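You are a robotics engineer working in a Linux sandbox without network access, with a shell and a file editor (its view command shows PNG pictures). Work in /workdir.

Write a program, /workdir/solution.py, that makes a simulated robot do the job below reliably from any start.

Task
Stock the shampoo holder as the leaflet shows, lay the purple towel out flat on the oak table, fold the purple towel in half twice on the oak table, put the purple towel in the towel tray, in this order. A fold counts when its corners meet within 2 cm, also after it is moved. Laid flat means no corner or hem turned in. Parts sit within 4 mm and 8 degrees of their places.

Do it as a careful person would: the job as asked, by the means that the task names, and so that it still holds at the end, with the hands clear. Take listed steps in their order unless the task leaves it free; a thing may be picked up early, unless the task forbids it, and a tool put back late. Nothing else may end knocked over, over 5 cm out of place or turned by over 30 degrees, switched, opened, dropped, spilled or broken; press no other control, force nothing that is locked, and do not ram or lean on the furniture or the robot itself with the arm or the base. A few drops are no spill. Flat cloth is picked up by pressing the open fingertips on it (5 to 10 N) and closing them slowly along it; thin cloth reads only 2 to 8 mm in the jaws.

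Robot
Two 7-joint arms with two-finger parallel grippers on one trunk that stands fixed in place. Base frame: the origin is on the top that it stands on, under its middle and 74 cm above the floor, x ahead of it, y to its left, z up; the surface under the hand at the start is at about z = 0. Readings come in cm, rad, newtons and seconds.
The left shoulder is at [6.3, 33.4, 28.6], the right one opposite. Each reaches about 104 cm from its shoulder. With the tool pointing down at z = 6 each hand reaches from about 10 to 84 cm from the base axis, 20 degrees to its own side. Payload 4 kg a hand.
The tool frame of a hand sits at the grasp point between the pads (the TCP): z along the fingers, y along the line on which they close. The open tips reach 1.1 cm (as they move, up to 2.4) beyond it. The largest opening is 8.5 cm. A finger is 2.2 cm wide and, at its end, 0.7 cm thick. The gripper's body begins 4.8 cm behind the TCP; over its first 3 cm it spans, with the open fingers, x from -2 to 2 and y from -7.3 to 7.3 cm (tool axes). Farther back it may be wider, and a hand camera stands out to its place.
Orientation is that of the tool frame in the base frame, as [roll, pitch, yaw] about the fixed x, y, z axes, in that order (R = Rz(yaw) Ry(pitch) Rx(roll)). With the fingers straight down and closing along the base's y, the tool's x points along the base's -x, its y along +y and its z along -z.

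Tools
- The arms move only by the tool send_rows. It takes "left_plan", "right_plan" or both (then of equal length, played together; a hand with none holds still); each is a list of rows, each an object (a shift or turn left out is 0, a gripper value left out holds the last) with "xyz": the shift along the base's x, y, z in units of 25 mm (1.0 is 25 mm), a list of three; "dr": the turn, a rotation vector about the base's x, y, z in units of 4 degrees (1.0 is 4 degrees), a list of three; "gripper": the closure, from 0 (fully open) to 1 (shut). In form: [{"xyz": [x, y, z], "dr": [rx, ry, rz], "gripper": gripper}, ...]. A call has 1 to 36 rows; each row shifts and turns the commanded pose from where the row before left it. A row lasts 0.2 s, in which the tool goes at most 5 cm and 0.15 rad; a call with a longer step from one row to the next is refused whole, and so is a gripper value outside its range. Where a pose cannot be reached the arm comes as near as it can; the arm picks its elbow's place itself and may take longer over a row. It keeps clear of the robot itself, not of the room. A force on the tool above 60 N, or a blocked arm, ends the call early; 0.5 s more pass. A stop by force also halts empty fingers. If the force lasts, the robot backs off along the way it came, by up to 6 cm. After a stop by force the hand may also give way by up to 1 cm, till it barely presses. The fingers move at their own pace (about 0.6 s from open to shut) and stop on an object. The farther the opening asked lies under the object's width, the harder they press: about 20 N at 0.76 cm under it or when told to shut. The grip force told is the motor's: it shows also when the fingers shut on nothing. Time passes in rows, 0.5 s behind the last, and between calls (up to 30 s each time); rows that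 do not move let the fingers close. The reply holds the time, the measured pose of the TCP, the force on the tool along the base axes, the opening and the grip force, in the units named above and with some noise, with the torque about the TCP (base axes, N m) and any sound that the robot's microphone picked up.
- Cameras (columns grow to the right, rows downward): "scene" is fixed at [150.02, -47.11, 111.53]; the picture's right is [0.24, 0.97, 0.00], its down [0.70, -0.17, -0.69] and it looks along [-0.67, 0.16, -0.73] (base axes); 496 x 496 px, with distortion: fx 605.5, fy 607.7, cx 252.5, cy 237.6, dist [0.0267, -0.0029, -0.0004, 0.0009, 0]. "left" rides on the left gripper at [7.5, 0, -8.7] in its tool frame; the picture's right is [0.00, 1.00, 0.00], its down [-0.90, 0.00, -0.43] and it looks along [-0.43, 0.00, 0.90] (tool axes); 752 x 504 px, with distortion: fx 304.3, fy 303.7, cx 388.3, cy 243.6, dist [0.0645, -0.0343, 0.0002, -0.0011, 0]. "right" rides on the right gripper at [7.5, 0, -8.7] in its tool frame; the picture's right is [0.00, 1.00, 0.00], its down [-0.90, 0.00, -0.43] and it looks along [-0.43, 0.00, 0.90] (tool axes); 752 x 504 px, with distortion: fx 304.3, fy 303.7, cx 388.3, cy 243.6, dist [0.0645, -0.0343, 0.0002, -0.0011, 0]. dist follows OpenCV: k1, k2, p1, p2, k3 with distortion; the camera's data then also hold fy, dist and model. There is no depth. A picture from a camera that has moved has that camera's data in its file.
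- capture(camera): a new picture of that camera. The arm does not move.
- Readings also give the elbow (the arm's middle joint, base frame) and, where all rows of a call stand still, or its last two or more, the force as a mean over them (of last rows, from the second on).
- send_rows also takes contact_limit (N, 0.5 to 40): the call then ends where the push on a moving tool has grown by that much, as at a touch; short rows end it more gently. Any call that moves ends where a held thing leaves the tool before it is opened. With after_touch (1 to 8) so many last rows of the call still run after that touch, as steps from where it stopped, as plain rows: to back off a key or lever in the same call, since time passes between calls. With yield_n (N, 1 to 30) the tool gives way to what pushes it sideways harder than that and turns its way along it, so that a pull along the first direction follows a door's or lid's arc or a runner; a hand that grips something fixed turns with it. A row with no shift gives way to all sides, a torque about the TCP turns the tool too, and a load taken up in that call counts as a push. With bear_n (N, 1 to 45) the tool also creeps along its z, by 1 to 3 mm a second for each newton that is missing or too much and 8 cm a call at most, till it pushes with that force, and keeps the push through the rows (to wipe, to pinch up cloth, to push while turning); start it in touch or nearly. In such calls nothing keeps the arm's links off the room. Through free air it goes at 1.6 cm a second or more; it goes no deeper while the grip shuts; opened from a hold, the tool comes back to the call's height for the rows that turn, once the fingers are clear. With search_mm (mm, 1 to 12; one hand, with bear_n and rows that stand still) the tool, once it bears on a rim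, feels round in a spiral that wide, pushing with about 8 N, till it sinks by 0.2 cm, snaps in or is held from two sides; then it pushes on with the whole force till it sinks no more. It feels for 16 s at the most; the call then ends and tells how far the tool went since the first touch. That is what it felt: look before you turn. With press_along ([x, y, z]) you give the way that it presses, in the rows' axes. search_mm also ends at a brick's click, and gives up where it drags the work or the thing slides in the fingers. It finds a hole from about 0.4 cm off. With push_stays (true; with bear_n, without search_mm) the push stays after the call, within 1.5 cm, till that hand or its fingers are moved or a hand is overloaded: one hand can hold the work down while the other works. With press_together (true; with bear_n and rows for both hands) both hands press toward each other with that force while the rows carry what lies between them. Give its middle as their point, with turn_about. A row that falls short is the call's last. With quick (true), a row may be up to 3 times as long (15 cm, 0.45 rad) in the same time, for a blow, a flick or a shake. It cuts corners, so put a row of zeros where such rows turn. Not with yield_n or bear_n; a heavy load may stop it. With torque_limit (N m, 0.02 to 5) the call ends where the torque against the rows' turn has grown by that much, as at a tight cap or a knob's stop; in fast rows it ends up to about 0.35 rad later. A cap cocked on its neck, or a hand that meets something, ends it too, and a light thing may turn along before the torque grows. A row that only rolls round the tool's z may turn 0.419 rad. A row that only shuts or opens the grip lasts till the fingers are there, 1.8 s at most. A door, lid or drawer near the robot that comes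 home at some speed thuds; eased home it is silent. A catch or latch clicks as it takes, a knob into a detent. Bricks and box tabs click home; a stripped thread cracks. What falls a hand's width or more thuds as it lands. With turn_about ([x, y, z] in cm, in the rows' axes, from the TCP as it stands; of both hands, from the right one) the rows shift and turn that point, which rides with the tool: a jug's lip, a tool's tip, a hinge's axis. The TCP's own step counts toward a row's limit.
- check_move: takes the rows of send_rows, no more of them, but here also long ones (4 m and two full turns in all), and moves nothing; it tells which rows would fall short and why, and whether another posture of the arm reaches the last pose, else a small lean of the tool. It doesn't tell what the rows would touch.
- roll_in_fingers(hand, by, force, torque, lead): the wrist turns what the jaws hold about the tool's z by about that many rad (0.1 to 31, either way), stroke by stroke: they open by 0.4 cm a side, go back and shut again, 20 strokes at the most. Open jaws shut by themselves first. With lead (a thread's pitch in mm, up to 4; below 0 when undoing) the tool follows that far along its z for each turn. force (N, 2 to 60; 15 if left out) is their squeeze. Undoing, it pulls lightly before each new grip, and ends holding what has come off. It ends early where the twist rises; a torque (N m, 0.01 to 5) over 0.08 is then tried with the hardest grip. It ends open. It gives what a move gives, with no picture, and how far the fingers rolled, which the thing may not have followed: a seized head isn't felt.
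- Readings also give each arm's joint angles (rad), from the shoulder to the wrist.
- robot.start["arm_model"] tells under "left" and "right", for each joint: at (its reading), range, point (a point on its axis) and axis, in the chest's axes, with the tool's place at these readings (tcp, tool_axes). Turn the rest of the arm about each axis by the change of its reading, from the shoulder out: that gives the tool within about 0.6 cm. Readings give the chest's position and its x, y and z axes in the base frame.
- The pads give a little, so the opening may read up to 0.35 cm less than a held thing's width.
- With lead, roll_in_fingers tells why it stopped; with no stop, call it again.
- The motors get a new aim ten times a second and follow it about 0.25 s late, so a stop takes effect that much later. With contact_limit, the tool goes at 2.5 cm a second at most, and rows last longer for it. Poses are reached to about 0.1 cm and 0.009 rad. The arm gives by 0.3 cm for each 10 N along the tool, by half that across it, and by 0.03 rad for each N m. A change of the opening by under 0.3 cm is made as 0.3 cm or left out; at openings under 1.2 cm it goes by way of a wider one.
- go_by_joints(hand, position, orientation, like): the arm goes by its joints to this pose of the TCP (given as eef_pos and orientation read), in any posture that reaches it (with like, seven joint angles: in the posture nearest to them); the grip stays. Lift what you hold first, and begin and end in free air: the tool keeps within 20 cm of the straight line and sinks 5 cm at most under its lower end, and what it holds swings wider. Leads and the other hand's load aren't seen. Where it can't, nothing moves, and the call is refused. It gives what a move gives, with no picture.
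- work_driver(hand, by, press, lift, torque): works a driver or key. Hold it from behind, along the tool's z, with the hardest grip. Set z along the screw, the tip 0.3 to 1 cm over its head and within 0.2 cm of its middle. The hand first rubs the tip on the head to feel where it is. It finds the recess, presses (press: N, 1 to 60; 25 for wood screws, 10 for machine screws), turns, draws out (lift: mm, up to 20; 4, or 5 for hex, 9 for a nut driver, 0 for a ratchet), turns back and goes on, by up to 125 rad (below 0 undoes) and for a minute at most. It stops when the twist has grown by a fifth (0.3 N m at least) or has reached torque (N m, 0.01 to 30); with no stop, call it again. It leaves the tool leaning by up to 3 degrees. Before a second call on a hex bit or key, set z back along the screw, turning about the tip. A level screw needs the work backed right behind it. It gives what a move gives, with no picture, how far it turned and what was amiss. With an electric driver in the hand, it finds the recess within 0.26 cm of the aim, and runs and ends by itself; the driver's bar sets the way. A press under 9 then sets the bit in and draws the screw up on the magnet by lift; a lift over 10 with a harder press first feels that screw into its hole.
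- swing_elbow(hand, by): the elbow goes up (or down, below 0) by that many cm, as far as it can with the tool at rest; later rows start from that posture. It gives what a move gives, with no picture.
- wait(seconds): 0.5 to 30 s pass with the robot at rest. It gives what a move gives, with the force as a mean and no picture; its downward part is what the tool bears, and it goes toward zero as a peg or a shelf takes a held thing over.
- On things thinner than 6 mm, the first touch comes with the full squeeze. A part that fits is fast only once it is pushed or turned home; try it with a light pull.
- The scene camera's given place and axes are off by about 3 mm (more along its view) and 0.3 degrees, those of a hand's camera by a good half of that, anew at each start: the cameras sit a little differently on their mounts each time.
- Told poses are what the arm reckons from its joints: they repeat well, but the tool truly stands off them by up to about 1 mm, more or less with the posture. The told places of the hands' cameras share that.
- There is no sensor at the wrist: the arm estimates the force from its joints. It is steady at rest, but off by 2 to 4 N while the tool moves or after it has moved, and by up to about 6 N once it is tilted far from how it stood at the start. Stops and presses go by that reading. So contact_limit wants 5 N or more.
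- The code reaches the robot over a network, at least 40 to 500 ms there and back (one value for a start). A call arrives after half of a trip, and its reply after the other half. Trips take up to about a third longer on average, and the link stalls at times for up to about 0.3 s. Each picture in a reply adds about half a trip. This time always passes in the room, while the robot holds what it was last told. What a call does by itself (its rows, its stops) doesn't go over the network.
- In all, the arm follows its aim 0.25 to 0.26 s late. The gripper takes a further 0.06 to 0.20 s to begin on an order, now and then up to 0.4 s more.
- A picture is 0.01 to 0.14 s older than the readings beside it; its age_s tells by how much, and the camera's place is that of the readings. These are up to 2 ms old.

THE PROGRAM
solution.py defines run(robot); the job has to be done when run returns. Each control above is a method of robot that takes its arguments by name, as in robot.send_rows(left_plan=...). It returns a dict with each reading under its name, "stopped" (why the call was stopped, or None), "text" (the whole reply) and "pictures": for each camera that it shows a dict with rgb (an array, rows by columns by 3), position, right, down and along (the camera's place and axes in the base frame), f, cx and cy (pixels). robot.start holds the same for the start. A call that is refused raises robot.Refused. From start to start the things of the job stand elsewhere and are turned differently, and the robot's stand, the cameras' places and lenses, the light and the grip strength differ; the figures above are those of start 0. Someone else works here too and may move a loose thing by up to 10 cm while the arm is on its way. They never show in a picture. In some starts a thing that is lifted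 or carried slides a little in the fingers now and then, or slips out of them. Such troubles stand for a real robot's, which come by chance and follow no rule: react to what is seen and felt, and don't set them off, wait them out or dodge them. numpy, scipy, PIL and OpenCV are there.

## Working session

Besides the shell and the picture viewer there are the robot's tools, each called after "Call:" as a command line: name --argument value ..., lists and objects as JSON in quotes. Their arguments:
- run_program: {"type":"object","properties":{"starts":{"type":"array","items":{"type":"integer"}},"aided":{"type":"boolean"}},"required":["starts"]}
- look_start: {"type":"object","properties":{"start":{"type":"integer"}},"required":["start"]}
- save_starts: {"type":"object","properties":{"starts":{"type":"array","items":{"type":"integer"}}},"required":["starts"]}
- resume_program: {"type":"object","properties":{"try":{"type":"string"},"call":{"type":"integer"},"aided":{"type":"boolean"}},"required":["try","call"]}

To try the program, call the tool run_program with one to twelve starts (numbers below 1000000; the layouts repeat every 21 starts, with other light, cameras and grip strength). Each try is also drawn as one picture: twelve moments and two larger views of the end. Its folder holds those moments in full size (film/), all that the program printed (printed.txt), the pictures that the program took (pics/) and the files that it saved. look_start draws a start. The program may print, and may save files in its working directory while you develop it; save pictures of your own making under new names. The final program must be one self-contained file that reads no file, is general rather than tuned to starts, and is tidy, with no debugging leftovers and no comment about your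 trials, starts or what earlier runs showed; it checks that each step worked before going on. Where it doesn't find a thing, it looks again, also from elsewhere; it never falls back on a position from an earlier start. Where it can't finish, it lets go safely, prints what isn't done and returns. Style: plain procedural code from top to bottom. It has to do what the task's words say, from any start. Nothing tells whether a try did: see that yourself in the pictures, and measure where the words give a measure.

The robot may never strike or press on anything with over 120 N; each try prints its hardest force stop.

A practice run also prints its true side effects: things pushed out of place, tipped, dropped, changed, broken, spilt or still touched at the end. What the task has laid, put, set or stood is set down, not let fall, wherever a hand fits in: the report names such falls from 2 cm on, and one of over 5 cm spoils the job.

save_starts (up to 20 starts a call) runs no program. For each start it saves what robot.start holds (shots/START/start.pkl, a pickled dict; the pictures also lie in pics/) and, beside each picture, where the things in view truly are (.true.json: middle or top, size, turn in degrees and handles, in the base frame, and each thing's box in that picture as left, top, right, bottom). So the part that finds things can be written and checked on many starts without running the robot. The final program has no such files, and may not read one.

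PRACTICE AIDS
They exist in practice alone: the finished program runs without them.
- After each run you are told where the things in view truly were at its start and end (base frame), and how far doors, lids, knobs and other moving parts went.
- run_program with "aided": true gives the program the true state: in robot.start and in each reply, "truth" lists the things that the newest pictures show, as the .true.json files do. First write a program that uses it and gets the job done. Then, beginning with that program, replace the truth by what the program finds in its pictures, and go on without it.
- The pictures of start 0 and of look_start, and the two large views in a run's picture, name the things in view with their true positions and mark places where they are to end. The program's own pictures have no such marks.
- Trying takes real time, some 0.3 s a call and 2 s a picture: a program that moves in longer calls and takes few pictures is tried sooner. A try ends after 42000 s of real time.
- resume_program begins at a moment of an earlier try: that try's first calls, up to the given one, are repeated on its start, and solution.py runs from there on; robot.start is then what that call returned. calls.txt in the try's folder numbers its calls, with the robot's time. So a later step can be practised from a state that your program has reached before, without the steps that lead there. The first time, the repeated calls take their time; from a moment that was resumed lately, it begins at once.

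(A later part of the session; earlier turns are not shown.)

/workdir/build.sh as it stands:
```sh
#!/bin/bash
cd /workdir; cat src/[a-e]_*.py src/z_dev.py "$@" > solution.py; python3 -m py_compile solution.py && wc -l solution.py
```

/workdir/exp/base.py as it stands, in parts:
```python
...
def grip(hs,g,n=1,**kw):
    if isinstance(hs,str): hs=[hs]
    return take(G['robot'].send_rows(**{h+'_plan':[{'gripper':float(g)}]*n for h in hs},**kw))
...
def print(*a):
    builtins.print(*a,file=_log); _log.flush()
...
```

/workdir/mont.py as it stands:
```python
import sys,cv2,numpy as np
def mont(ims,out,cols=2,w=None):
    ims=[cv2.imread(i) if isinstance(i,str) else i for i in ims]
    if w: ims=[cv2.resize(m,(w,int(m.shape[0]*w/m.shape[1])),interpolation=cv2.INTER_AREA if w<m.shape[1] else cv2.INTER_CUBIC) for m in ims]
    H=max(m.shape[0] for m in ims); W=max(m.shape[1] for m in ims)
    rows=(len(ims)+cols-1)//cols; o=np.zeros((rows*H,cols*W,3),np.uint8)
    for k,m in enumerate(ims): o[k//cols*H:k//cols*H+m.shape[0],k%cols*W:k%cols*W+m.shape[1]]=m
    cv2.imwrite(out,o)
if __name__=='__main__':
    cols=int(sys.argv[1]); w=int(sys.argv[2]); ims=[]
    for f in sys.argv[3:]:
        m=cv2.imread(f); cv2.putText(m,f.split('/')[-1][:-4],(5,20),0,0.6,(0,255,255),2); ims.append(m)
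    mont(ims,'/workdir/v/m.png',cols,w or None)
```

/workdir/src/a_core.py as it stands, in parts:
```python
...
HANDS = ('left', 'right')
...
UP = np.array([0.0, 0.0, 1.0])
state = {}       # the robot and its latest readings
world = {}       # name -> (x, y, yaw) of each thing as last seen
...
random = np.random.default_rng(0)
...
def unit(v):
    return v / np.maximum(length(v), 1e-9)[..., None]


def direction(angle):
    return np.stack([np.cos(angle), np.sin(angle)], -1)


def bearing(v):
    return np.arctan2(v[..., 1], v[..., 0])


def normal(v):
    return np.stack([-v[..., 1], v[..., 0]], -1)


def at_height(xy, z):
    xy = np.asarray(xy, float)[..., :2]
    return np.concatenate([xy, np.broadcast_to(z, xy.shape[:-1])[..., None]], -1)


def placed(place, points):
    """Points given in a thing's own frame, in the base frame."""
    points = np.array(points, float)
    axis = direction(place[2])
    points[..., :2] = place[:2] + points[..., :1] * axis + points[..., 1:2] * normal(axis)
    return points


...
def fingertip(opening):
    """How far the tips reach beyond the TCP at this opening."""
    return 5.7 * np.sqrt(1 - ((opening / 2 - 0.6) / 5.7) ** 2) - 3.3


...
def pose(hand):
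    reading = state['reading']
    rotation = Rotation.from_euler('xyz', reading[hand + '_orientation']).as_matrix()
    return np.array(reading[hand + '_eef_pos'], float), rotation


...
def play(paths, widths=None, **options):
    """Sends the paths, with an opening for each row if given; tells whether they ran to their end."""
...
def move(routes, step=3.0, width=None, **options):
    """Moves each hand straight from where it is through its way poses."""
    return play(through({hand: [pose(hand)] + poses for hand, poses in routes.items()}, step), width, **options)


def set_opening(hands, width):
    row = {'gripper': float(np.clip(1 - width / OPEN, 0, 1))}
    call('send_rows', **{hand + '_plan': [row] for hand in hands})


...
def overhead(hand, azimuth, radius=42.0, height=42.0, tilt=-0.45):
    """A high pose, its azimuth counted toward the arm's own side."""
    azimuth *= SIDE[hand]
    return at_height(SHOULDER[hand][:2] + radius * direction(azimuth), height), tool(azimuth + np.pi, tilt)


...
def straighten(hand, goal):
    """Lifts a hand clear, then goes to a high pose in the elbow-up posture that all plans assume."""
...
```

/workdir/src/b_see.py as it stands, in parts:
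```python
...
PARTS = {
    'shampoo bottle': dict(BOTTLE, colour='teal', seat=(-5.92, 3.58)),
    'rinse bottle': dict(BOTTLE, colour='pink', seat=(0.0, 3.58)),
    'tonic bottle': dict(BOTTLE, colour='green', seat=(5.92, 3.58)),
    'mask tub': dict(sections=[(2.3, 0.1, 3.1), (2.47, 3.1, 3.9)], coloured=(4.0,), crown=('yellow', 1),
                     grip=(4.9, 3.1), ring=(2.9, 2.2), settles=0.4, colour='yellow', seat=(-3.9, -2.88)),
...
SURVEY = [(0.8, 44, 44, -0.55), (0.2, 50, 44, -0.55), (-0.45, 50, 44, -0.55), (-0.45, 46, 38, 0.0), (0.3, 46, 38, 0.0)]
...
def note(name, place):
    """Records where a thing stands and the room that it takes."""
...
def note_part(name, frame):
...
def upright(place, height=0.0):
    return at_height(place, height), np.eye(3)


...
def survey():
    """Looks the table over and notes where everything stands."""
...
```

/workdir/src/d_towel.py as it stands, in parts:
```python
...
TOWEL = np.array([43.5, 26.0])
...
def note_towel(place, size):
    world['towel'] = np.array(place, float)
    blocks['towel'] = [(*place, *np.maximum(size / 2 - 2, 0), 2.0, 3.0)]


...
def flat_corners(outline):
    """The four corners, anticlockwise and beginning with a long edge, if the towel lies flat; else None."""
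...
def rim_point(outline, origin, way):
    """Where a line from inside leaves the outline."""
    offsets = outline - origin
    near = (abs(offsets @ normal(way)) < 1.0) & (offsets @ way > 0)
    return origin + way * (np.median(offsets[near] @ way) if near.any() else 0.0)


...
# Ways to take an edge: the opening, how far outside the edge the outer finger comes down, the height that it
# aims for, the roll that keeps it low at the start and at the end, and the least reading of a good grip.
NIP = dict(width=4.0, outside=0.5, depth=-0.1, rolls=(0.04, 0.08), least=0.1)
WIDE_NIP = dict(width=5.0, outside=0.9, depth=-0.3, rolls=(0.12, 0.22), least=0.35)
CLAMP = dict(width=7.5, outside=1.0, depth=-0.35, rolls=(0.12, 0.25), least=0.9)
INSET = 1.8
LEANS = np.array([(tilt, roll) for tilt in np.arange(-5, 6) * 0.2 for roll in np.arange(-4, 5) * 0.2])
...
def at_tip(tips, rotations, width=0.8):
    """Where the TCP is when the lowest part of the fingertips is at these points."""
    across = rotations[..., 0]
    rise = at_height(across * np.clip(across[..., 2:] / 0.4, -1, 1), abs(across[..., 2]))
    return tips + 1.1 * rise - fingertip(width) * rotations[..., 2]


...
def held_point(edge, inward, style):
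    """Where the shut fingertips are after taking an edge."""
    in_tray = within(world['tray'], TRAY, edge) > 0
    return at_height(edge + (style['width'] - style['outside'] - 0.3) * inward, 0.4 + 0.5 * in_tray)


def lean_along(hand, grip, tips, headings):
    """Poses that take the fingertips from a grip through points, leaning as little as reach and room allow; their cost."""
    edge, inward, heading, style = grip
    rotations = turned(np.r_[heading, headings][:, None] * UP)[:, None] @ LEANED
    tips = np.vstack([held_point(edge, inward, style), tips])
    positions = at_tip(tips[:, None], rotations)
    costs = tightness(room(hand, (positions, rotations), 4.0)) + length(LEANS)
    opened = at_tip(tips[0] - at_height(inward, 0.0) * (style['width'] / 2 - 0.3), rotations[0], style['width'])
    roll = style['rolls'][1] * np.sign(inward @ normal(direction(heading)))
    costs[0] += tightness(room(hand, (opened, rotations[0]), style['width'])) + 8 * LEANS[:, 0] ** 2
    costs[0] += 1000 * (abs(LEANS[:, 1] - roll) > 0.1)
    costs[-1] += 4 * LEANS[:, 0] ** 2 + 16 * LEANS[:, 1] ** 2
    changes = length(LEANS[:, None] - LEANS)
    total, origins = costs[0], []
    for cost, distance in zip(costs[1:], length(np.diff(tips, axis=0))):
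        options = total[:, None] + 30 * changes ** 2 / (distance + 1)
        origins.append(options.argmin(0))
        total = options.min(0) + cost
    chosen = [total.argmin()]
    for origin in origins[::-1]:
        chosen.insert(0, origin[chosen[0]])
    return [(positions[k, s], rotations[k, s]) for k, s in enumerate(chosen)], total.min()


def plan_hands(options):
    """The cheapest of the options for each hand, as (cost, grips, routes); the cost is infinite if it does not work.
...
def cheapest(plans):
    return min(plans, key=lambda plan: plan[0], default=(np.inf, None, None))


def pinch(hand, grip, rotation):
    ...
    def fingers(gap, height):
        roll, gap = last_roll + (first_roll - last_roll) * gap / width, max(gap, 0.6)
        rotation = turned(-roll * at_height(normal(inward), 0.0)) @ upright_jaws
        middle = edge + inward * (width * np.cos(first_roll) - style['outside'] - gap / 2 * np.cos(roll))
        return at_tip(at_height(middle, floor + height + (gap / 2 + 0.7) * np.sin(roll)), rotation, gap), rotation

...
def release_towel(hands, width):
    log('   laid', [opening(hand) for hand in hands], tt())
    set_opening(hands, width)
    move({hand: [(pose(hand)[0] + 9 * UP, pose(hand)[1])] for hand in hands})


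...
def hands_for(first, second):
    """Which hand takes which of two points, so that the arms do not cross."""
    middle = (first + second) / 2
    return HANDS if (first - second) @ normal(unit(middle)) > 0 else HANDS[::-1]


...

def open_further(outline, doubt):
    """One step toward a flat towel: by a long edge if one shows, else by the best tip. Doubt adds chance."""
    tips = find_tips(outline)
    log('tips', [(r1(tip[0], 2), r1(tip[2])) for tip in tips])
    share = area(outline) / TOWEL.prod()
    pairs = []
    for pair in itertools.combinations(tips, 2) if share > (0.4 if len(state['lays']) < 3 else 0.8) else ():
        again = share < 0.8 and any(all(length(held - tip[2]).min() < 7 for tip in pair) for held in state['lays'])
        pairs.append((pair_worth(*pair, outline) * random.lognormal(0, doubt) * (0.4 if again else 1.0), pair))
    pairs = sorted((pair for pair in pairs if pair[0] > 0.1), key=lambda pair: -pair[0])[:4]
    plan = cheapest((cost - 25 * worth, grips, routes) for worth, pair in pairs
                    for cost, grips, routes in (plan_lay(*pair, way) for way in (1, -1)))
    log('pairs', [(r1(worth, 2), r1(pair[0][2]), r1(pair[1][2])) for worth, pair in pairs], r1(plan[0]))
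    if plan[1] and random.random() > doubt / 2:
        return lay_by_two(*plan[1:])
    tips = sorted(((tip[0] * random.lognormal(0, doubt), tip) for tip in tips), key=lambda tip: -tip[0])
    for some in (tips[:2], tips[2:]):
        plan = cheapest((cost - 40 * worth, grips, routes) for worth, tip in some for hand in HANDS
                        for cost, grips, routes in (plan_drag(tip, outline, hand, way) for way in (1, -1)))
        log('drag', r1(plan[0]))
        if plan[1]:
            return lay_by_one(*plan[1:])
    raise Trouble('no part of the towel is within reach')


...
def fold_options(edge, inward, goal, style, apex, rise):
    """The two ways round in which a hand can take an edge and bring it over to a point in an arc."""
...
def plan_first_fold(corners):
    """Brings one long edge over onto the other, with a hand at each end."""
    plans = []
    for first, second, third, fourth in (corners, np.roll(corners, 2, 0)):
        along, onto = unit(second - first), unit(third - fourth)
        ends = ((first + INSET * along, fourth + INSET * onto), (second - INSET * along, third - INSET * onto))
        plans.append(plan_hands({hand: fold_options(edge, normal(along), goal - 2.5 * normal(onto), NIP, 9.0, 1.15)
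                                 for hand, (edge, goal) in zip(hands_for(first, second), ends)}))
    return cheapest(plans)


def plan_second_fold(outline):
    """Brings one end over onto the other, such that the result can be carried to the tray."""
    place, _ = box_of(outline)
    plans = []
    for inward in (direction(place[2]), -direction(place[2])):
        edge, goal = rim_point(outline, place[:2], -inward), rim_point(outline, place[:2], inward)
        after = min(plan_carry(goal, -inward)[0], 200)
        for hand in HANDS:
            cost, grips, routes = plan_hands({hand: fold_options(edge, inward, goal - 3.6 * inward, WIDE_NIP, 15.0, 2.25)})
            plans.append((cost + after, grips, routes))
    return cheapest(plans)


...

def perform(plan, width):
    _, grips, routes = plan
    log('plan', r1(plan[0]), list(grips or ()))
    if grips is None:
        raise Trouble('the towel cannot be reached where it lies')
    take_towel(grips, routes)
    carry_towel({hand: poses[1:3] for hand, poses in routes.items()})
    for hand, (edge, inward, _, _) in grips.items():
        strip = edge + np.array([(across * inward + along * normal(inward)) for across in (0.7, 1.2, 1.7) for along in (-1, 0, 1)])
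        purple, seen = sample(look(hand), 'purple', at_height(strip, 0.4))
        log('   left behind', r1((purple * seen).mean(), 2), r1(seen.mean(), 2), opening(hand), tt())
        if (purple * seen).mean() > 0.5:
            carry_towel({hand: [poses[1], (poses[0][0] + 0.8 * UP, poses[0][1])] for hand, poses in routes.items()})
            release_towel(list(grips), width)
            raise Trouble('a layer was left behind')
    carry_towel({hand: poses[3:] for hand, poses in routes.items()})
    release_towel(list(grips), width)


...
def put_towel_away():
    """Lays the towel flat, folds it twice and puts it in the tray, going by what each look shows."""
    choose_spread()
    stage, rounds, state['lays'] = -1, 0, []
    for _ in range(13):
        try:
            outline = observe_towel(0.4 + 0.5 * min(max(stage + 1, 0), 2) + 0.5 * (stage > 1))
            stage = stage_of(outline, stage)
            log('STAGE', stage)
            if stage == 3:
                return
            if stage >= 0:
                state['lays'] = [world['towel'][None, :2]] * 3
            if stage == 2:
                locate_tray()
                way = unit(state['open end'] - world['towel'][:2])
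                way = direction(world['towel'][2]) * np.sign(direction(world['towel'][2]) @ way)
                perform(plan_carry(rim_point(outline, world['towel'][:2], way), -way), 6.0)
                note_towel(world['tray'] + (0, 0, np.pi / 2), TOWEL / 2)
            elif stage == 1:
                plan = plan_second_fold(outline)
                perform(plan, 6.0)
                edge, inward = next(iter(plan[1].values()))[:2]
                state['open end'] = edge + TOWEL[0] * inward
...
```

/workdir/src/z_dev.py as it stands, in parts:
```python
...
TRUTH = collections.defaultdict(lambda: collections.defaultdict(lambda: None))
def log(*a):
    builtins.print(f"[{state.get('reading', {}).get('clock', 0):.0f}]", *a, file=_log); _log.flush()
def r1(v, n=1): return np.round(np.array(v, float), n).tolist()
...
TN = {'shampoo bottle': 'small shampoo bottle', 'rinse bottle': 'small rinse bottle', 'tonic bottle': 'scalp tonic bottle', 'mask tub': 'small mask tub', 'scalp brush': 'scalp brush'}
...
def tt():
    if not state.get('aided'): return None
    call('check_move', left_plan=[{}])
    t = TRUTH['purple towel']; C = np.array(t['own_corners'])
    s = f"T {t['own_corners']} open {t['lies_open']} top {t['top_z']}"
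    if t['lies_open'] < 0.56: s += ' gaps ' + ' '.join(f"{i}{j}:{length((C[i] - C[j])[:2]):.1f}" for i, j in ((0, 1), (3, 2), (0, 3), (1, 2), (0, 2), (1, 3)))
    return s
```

View /workdir/v/m.png

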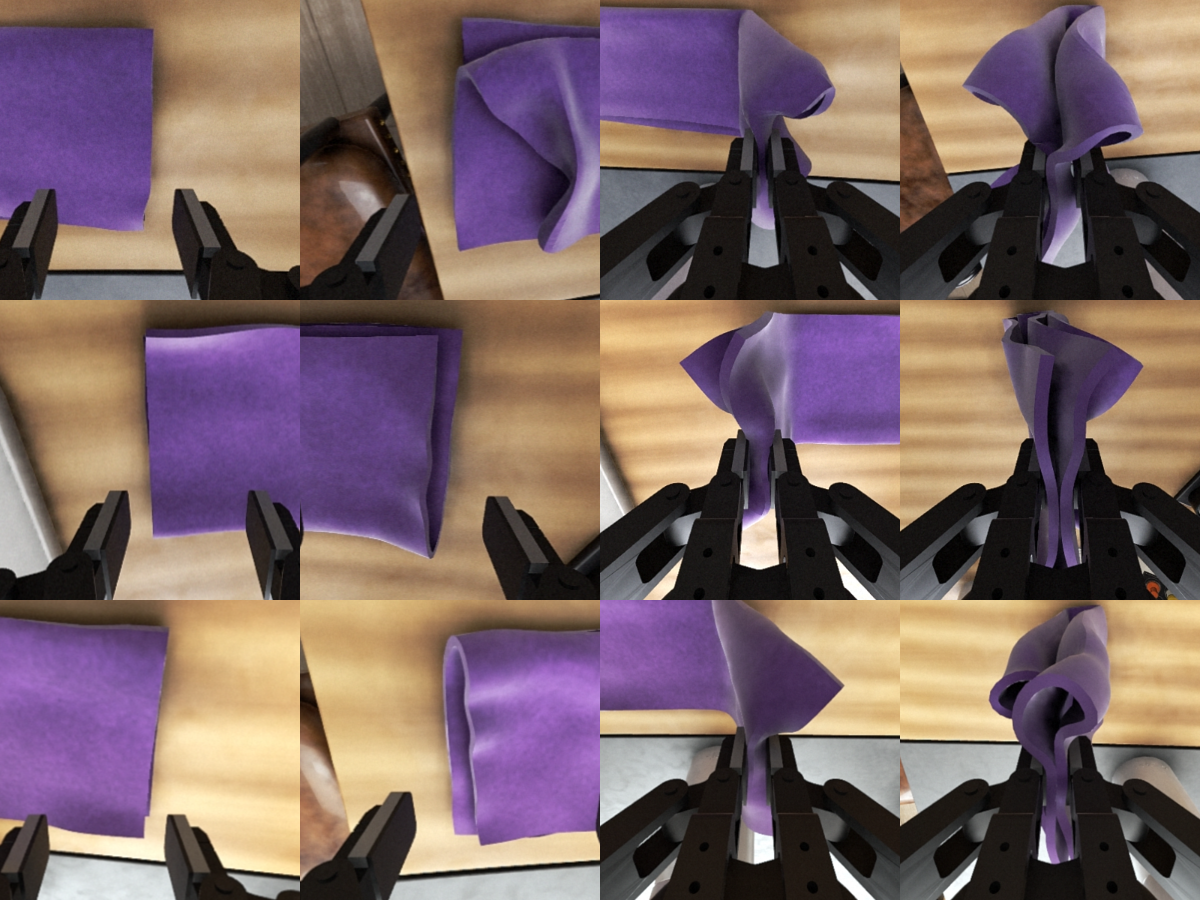

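```bash
cd /workdir && cp -r src /tmp/src_026 && python3 - <<'E'
import re
p='src/d_towel.py'; s=open(p).read()
def rep(a,b,n=1):
    global s
    assert s.count(a)>=1,(a,s.count(a))
    s=s.replace(a,b)
rep('''# aims for, the roll that keeps it low at the start and at the end, and the least reading of a good grip.
NIP = dict(width=4.0, outside=0.5, depth=-0.1, rolls=(0.04, 0.08), least=0.1)
WIDE_NIP = dict(width=5.0, outside=0.9, depth=-0.3, rolls=(0.12, 0.22), least=0.35)
CLAMP = dict(width=7.5, outside=1.0, depth=-0.35, rolls=(0.12, 0.25), least=0.9)''',
'''# aims for, the roll that keeps it low as the jaws begin and end closing, the least reading of a good grip,
# and the roll at letting go, which makes the pinched hem fall forward.
NIP = dict(width=4.0, outside=0.5, depth=-0.1, rolls=(0.04, 0.08), least=0.1, ending=0.0)
FOLD_NIP = dict(NIP, ending=-0.4)
WIDE_NIP = dict(width=5.0, outside=0.9, depth=-0.3, rolls=(0.12, 0.22), least=0.35, ending=-0.6)
CLAMP = dict(width=7.5, outside=1.0, depth=-0.35, rolls=(0.12, 0.25), least=0.7, ending=0.4)''')
rep('''    rise = at_height(across * np.clip(across[..., 2:] / 0.4, -1, 1), abs(across[..., 2]))
    return tips + 1.1 * rise - fingertip(width) * rotations[..., 2]''',
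'''    rise = at_height(across * np.clip(across[..., 2:] / 0.4, -1, 1), abs(across[..., 2]))
    return tips + 1.1 * rise + (width / 2 + 0.7) * abs(rotations[..., 2:, 1]) * UP - fingertip(width) * rotations[..., 2]''')
rep('''    roll = style['rolls'][1] * np.sign(inward @ normal(direction(heading)))
''','''    side = np.sign(inward @ normal(direction(heading)))
''')
rep('''abs(LEANS[:, 1] - roll) > 0.1)
    costs[-1] += 4 * LEANS[:, 0] ** 2 + 16 * LEANS[:, 1] ** 2''','''abs(LEANS[:, 1] - side * style['rolls'][1]) > 0.1)
    costs[-1] += 4 * LEANS[:, 0] ** 2 + 30 * (LEANS[:, 1] - side * style['ending']) ** 2''')
rep('''floor + height + (gap / 2 + 0.7) * np.sin(roll)), rotation, gap)''','''floor + height), rotation, gap)''')
rep('''    set_opening(hands, width)
    move({hand: [(pose(hand)[0] + 9 * UP, pose(hand)[1])] for hand in hands})''',
'''    paths = {}
    for hand in hands:
        position, rotation = pose(hand)
        rise = (width - 1) / 2 * abs(rotation[2, 1]) * UP
        away = unit(UP - rotation[:, 2])
        steps = np.array([0.4 * rise, 0.8 * rise, rise, rise] + [rise + gone * away for gone in (1.5, 4, 7, 10)])
        paths[hand] = position + steps, np.repeat(rotation[None], len(steps), 0)
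    play(paths, np.r_[0.4 * width, 0.7 * width, [width] * 6])''')
rep('''        ends = ((first + INSET * along, fourth + INSET * onto), (second - INSET * along, third - INSET * onto))
        plans.append(plan_hands({hand: fold_options(edge, normal(along), goal - 2.5 * normal(onto), NIP, 9.0, 1.15)
                                 for hand, (edge, goal) in zip(hands_for(first, second), ends)}))
    return cheapest(plans)''','''        ends = ((first + INSET * along, fourth + INSET * onto), (second - INSET * along, third - INSET * onto))
        near, far = 0.25 * first + 0.75 * fourth, 0.25 * second + 0.75 * third
        after, way = min((min(plan_second_fold(*middles)[0], 100), way) for middles, way in (((near, far), 1), ((far, near), -1)))
        offset = V['shear'] * way * onto - V['short1'] * normal(onto)
        cost, grips, routes = plan_hands({hand: fold_options(edge, normal(along), goal + offset, FOLD_NIP, 9.0, 1.15)
                                          for hand, (edge, goal) in zip(hands_for(first, second), ends)})
        plans.append((cost + 0.5 * after, grips, routes, way * onto))
    return cheapest(plans)''')
i=s.index('def plan_second_fold'); j=s.index('def perform')
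s=s[:i]+'''def plan_second_fold(edge, goal):
    """Brings the middle of one end over onto that of the other, such that the result can be carried to the tray."""
    inward = unit(goal - edge)
    cost, grips, routes = cheapest(plan_hands({hand: fold_options(edge, inward, goal - V['short2'] * inward, WIDE_NIP, 15.0, 2.1)})
                                   for hand in HANDS)
    return cost + min(plan_carry((edge + goal) / 2, inward)[0], 200), grips, routes


def plan_carry(edge, inward):
    """Takes the folded towel by its closed end, and trails it over the rim into the tray."""
    start, plans = held_point(edge, inward, CLAMP), []
    for hand in HANDS:
        options = []
        for along in (direction(world['tray'][2] + np.pi / 2), direction(world['tray'][2] - np.pi / 2)):
            tips = [at_height(start[:2] + shift * inward, z) for shift, z in ((2, 5.5), (9, 15), (14, 22.5))]
            tips += [at_height(world['tray'][:2] + shift * along, z) for shift, z in V['lay']]
            for flip in (np.pi / 2, -np.pi / 2):
                heading = bearing(inward) + flip
                options.append(((edge, inward, heading, CLAMP), tips, [heading] * 3 + [bearing(-along) + flip] * 4, 0.0))
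        plans.append(plan_hands({hand: options}))
    return cheapest(plans)


'''+s[j:]
rep('''    _, grips, routes = plan
    log('plan', r1(plan[0]), list(grips or ()))''','''    grips, routes = plan[1:3]
    log('plan', r1(plan[0]), [(h, r1(np.arcsin(r[-1][1][2, :2]), 2)) for h, r in (routes or {}).items()])''')
i=s.index("                way = unit(state['open end']"); j=s.index("            else:\n                open_further")
s=s[:i]+'''                way = direction(world['towel'][2]) * np.sign(direction(world['towel'][2]) @ state['fold way'])
                perform(plan_carry(rim_point(outline, world['towel'][:2], -way), way), 6.5)
                note_towel(world['tray'] + (0, 0, np.pi / 2), TOWEL / 2)
            elif stage == 1:
                plans = []
                for way in (direction(world['towel'][2]), -direction(world['towel'][2])):
                    cost, grips, routes = plan_second_fold(*[rim_point(outline, world['towel'][:2], end) for end in (-way, way)])
                    plans.append((cost - 15 * way @ state['fold way'], grips, routes, way))
                plan = cheapest(plans)
                log('way', r1(plan[3], 2), r1(plan[3] @ state['fold way']))
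                perform(plan, 6.5)
                state['fold way'] = plan[3]
                note_towel(placed(world['towel'], (0, 0)).tolist() + [0] + np.r_[TOWEL[0] / 4 * plan[3], world['towel'][2]], TOWEL / 2)
            elif stage == 0:
                plan = plan_first_fold(flat_corners(outline))
                perform(plan, 5.5)
                state['fold way'] = plan[3]
'''+s[j:]
rep("placed(world['towel'], (0, 0)).tolist() + [0] + np.r_[TOWEL[0] / 4 * plan[3], world['towel'][2]]","world['towel'] + np.r_[TOWEL[0] / 4 * plan[3], 0]")
rep('for _ in range(13):','for _ in range(V["rounds"]):')
open(p,'w').write(s)
E
cat >> src/z_dev.py <<'E'
V = dict(shear=0.6, short1=3.0, short2=4.2, rounds=13, lay=((-17, 22.5), (-15.5, 17), (-2.5, 8.0), (5.5, 2.2)))
E
cat > exp/h1.py <<'E'
def run(robot):
    state.update(robot=robot, reading=robot.start, setbacks=0, aided=bool(robot.start.get('truth')))
    for t in robot.start.get('truth') or []: TRUTH[t['name']] = t
    pick = np.random.default_rng(int(abs(robot.start['pictures']['scene']['position'][0]) * 1e4))
    try:
        for h in HANDS: straighten(h, overhead(h, *SURVEY[0]))
        survey()
        for cycle in range(3):
            if state['reading']['clock'] > 750: break
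            WIDE_NIP.update([dict(depth=-0.3, rolls=(0.12, 0.22)), dict(depth=-0.5, rolls=(0.12, 0.22)), dict(depth=-0.4, rolls=(0.22, 0.35))][pick.integers(3)])
            FOLD_NIP['ending'] = [0.0, -0.4][pick.integers(2)]
            log('CYCLE', WIDE_NIP['depth'], FOLD_NIP['ending'])
            V['rounds'] = 11
            try: put_towel_away(); log('DONE', tt())
            except Trouble as t: log('FAILED', t)
    except Exception: log(traceback.format_exc())
E
./build.sh exp/h1.py; cat t_sp.py
```

```text
1703 solution.py
from dev import *
from maps import layout, box
def tt(): return None
def setup(s):
    d=layout(s); world.clear(); blocks.clear(); frames.clear(); stocked.clear(); stocked.update(PARTS)
    P=lambda k:(*(d[k].get('centre') or d[k].get('top'))[:2],np.radians(d[k]['yaw']))
    note('table',P('oak table')); note('tray',P([k for k in d if 'tray' in k][0])); note('leaflet',P('shampoo holder leaflet')); note('holder',P('shampoo holder'))
    return d
if __name__=='__main__':
  ims=[]
  for s in range(21):
    d=setup(s); t=time.time(); choose_spread(); t1=time.time()-t
    C=placed(world['spread'],rectangle(TOWEL))
    p=plan_first_fold(C)
    tips=[(1,0,C[i],(unit(C[(i+1)%4]-C[i]),unit(C[i-1]-C[i]))) for i in range(4)]
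    lays=[plan_lay(tips[a],tips[a+1],w)[0] for a in (0,2) for w in (1,-1)]
    f2=None
    if p[1]:
        inw=list(p[1].values())[0][1]; pl=np.r_[world['spread'][:2]+6.5*inw,world['spread'][2]]
        ol=polygon_outline(at_height(placed(pl,rectangle((43.5,13))),0.),0.2)(None)[0][:,:2]
        f2=plan_second_fold(ol)
    print(s,'t',r1([t1,time.time()-t]),'F1',r1(p[0]),[r1(np.arcsin(r[0][1][2,0]),1) for r in (p[2] or {}).values()],'lays',r1(lays),'F2',f2 and (r1(f2[0]),list(f2[1] or ())))
    im=np.full((340,290,3),255,np.uint8)
    Q=lambda p:np.round(np.stack([(np.array(p)[...,0]+42)*2,(82-np.array(p)[...,1])*2-0],-1)).astype(np.int32)
    for k,sz in (('table',TABLE),('tray',TRAY),('leaflet',LEAFLET),('holder',HOLDER)): cv2.polylines(im,[Q(placed(world[k],rectangle(sz)))],1,(90,90,90))
    cv2.fillPoly(im,[Q(C)],(200,0,200))
    for q in((6,33),(6,-33),(0,0)): cv2.circle(im,tuple(Q(q).tolist()),10,(0,0,255),-1)
    cv2.putText(im,str(s),(5,20),0,0.7,(0,0,0),2); ims.append(im)
  mont(ims,'v/m.png',7)
```

```bash
cd /workdir && cat >> dev.py <<'E'
exec([l for l in open('/workdir/src/z_dev.py') if l.startswith('V = ')][0])
def tt(): return None
E
python3 - <<'E'
s=open('/workdir/t_sp.py').read()
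s=s.replace("""note('holder',P('shampoo holder'))
""","""note('holder',P('shampoo holder'))
    if len(sys.argv)>1:
        for n in PARTS: note_part(n,upright(np.array(d[TN[n]]['centre'])))
""").replace("note('leaflet',P('shampoo holder leaflet'))","note('leaflet',P('shampoo holder leaflet') if 'shampoo holder leaflet' in d else (200,200,0))")
i=s.index("        inw="); j=s.index("    print(s")
s=s[:i]+"""        inw=list(p[1].values())[0][1]; c=world['spread'][:2]+6.5*inw
        f2=plan_second_fold(c-21.75*p[3],c+21.75*p[3])
"""+s[j:]
s=s.replace("list(f2[1] or ())","[(h,r1(np.arcsin(r[-1][1][2,1]))) for h,r in (f2[2] or {}).items()]").replace("r[0][1][2,0]","r[-1][1][2,1]")
open('/workdir/t_sp.py','w').write(s)
E
python3 t_sp.py parts | paste - - | cut -c1-200; cp v/m.png v/m1.png; python3 t_sp.py | paste - - | cut -c1-200
```

```text
spread [2.42, 31.34, -8.42, 0.79]	0 t [2.6, 8.3] F1 10.9 [0.2, -0.4] lays [5.5, 4.9, 5.6, 4.7] F2 (6.3, [('left', 0.6)])
spread [0.16, 29.83, 35.37, 1.56]	1 t [3.9, 9.7] F1 6.1 [-0.4, -0.4] lays [1.9, 5.4, 1.6, 2.2] F2 (5.8, [('left', -0.6)])
spread [0.16, 30.69, 40.74, 1.62]	2 t [3.7, 9.6] F1 7.2 [-0.4, -0.4] lays [2.9, 12.7, 2.6, 10.8] F2 (7.4, [('left', -0.6)])
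spread [4.31, 29.99, -7.95, 0.74]	3 t [2.5, 8.4] F1 13.8 [0.2, -0.2] lays [6.4, 7.6, 7.0, 7.8] F2 (6.1, [('left', 0.6)])
spread [4.14, 34.83, -9.2, 0.81]	4 t [2.5, 8.9] F1 11.9 [0.4, 0.4] lays [4.8, 4.2, 5.1, 4.0] F2 (6.2, [('left', 0.6)])
spread [2.55, 31.61, -8.73, 0.76]	5 t [2.1, 7.9] F1 10.9 [0.2, -0.4] lays [5.2, 5.0, 5.5, 5.0] F2 (6.8, [('left', 0.6)])
spread [0.16, 29.84, 36.18, 1.56]	6 t [2.7, 8.2] F1 6.1 [-0.4, -0.4] lays [1.9, 5.0, 1.7, 2.2] F2 (5.9, [('left', 0.6)])
spread [4.37, 30.56, -6.95, 0.78]	7 t [2.2, 7.5] F1 12.8 [-0.4, -0.4] lays [6.2, 6.7, 6.0, 5.9] F2 (8.2, [('left', 0.6)])
spread [0.16, 29.74, 34.79, 1.57]	8 t [3.2, 8.4] F1 6.0 [-0.4, -0.4] lays [2.0, 5.8, 1.6, 2.2] F2 (5.5, [('left', -0.6)])
spread [0.16, 31.96, 42.99, 1.56]	9 t [2.8, 7.9] F1 6.4 [-0.4, -0.4] lays [3.0, inf, 3.0, inf] F2 (5.3, [('left', -0.6)])
spread [0.16, 32.41, 31.38, 1.44]	10 t [2.6, 7.9] F1 6.9 [-0.4, -0.4] lays [1.3, 0.7, 0.6, 0.0] F2 (7.4, [('left', 0.6)])
spread [0.16, 29.73, 37.59, 1.57]	11 t [2.8, 8.2] F1 6.4 [-0.4, -0.4] lays [2.3, inf, 2.0, 4.8] F2 (5.8, [('left', -0.6)])
spread [0.16, 32.66, 31.65, 1.45]	12 t [3.0, 8.2] F1 6.2 [-0.4, -0.4] lays [1.3, 0.7, 0.7, 0.0] F2 (6.0, [('left', 0.6)])
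spread [0.16, 30.55, 39.69, 1.57]	13 t [2.7, 8.1] F1 6.3 [-0.4, -0.4] lays [2.6, inf, 2.3, 4.9] F2 (5.7, [('left', -0.6)])
spread [2.98, 31.04, -8.38, 0.77]	14 t [2.3, 8.0] F1 13.4 [0.2, -0.4] lays [6.0, 5.4, 6.6, 5.5] F2 (10.5, [('left', -0.6)])
spread [0.16, 34.67, 36.29, 1.57]	15 t [3.0, 8.6] F1 6.6 [-0.4, -0.4] lays [2.7, 0.7, 2.3, 0.4] F2 (6.1, [('left', 0.6)])
spread [2.48, 31.28, -8.04, 0.78]	16 t [2.1, 8.2] F1 10.8 [0.2, -0.4] lays [5.4, 5.3, 5.5, 5.1] F2 (6.0, [('left', 0.6)])
spread [1.85, 40.98, -9.75, 2.44]	17 t [2.5, 8.4] F1 5.8 [0.4, 0.4] lays [0.7, 1.0, 1.6, 1.7] F2 (6.3, [('right', 0.6)])
spread [6.82, 30.6, -6.39, 0.75]	18 t [1.9, 7.5] F1 15.4 [0.2, -0.4] lays [7.0, 8.2, 7.3, 7.8] F2 (11.6, [('left', -0.6)])
spread [0.0, 44.09, 15.41, 1.04]	19 t [3.8, 9.3] F1 5.2 [0.4, -0.4] lays [0.6, 0.0, 0.9, 0.0] F2 (5.4, [('left', -0.6)])
spread [2.65, 31.19, -9.38, 0.72]	20 t [2.3, 7.5] F1 11.8 [0.2, -0.4] lays [5.7, 6.2, 6.5, 6.6] F2 (6.9, [('left', 0.6)])
spread [0.83, 43.13, -8.16, 2.39]	0 t [2.8, 8.1] F1 5.2 [0.4, -0.2] lays [1.0, 0.1, 2.0, 0.8] F2 (4.8, [('right', 0.6)])
spread [0.16, 29.71, 35.87, 1.58]	1 t [3.6, 9.1] F1 6.1 [-0.4, -0.4] lays [1.9, 5.1, 1.7, 2.2] F2 (5.8, [('left', -0.6)])
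spread [0.16, 30.69, 40.74, 1.62]	2 t [3.3, 8.7] F1 7.2 [-0.4, -0.4] lays [2.9, 12.7, 2.6, 10.8] F2 (7.4, [('left', -0.6)])
spread [2.18, 32.34, -9.52, 0.78]	3 t [2.7, 8.5] F1 10.4 [0.2, -0.4] lays [5.6, 4.7, 5.8, 4.5] F2 (5.3, [('left', 0.6)])
spread [1.46, 42.71, -7.17, 2.35]	4 t [2.6, 8.1] F1 5.4 [0.4, -0.2] lays [0.8, 0.4, 1.7, 0.9] F2 (5.0, [('right', 0.6)])
spread [1.14, 40.56, -11.42, 2.21]	5 t [2.7, 7.9] F1 4.7 [0.4, -0.4] lays [0.6, 0.0, 0.8, 0.0] F2 (4.6, [('right', 0.6)])
spread [0.16, 29.84, 36.18, 1.56]	6 t [3.3, 8.9] F1 6.1 [-0.4, -0.4] lays [1.9, 5.0, 1.7, 2.2] F2 (5.9, [('left', 0.6)])
spread [3.22, 31.03, -9.76, 0.67]	7 t [2.7, 8.4] F1 13.2 [0.2, -0.4] lays [6.1, 6.8, 7.5, 8.0] F2 (10.1, [('left', -0.6)])
spread [0.16, 29.74, 34.79, 1.57]	8 t [3.8, 9.5] F1 6.0 [-0.4, -0.4] lays [2.0, 5.8, 1.6, 2.2] F2 (5.5, [('left', -0.6)])
spread [0.16, 31.96, 42.99, 1.56]	9 t [3.2, 9.1] F1 6.4 [-0.4, -0.4] lays [3.0, inf, 3.0, inf] F2 (5.3, [('left', -0.6)])
spread [0.16, 31.9, 31.87, 1.48]	10 t [2.9, 8.5] F1 6.7 [-0.4, -0.4] lays [1.5, 0.7, 0.8, 0.0] F2 (7.0, [('left', 0.6)])
spread [0.0, 55.79, 7.65, 1.6]	11 t [3.7, 9.7] F1 7.0 [0.2, -0.4] lays [2.2, 0.0, 3.1, 0.4] F2 (5.5, [('left', 0.6)])
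spread [0.16, 32.16, 32.1, 1.49]	12 t [3.5, 9.1] F1 6.2 [-0.4, -0.4] lays [1.8, 0.7, 1.3, 0.0] F2 (6.0, [('left', 0.6)])
spread [0.16, 30.65, 40.93, 1.62]	13 t [3.2, 8.8] F1 6.1 [-0.4, -0.4] lays [2.9, inf, 2.6, 3.5] F2 (5.2, [('left', -0.6)])
spread [2.86, 31.22, -9.23, 0.72]	14 t [2.6, 8.4] F1 13.5 [0.2, -0.4] lays [6.5, 6.2, 8.6, 7.3] F2 (9.8, [('left', -0.6)])
spread [0.16, 34.81, 37.09, 1.58]	15 t [3.1, 8.8] F1 6.5 [-0.4, -0.4] lays [2.6, 0.7, 2.3, 0.4] F2 (6.1, [('left', 0.6)])
spread [2.37, 31.41, -8.56, 0.78]	16 t [2.4, 7.9] F1 10.8 [0.2, -0.4] lays [5.4, 4.8, 5.6, 4.7] F2 (6.2, [('left', 0.6)])
spread [0.0, 41.54, -11.76, 2.23]	17 t [2.9, 8.5] F1 4.6 [0.4, -0.4] lays [0.6, 0.0, 0.9, 0.0] F2 (4.6, [('right', 0.6)])
spread [0.0, 40.94, -12.99, 2.23]	18 t [2.8, 8.6] F1 4.5 [0.4, -0.4] lays [0.6, 0.0, 0.9, 0.0] F2 (4.6, [('right', 0.6)])
spread [0.0, 44.07, 17.65, 1.04]	19 t [4.2, 9.9] F1 5.0 [0.4, -0.4] lays [0.6, 0.0, 0.9, 0.0] F2 (5.4, [('left', -0.6)])
spread [0.16, 39.04, -12.1, 2.35]	20 t [2.8, 8.6] F1 4.6 [0.4, -0.4] lays [0.6, 0.2, 1.3, 0.9] F2 (4.8, [('right', 0.6)])
```

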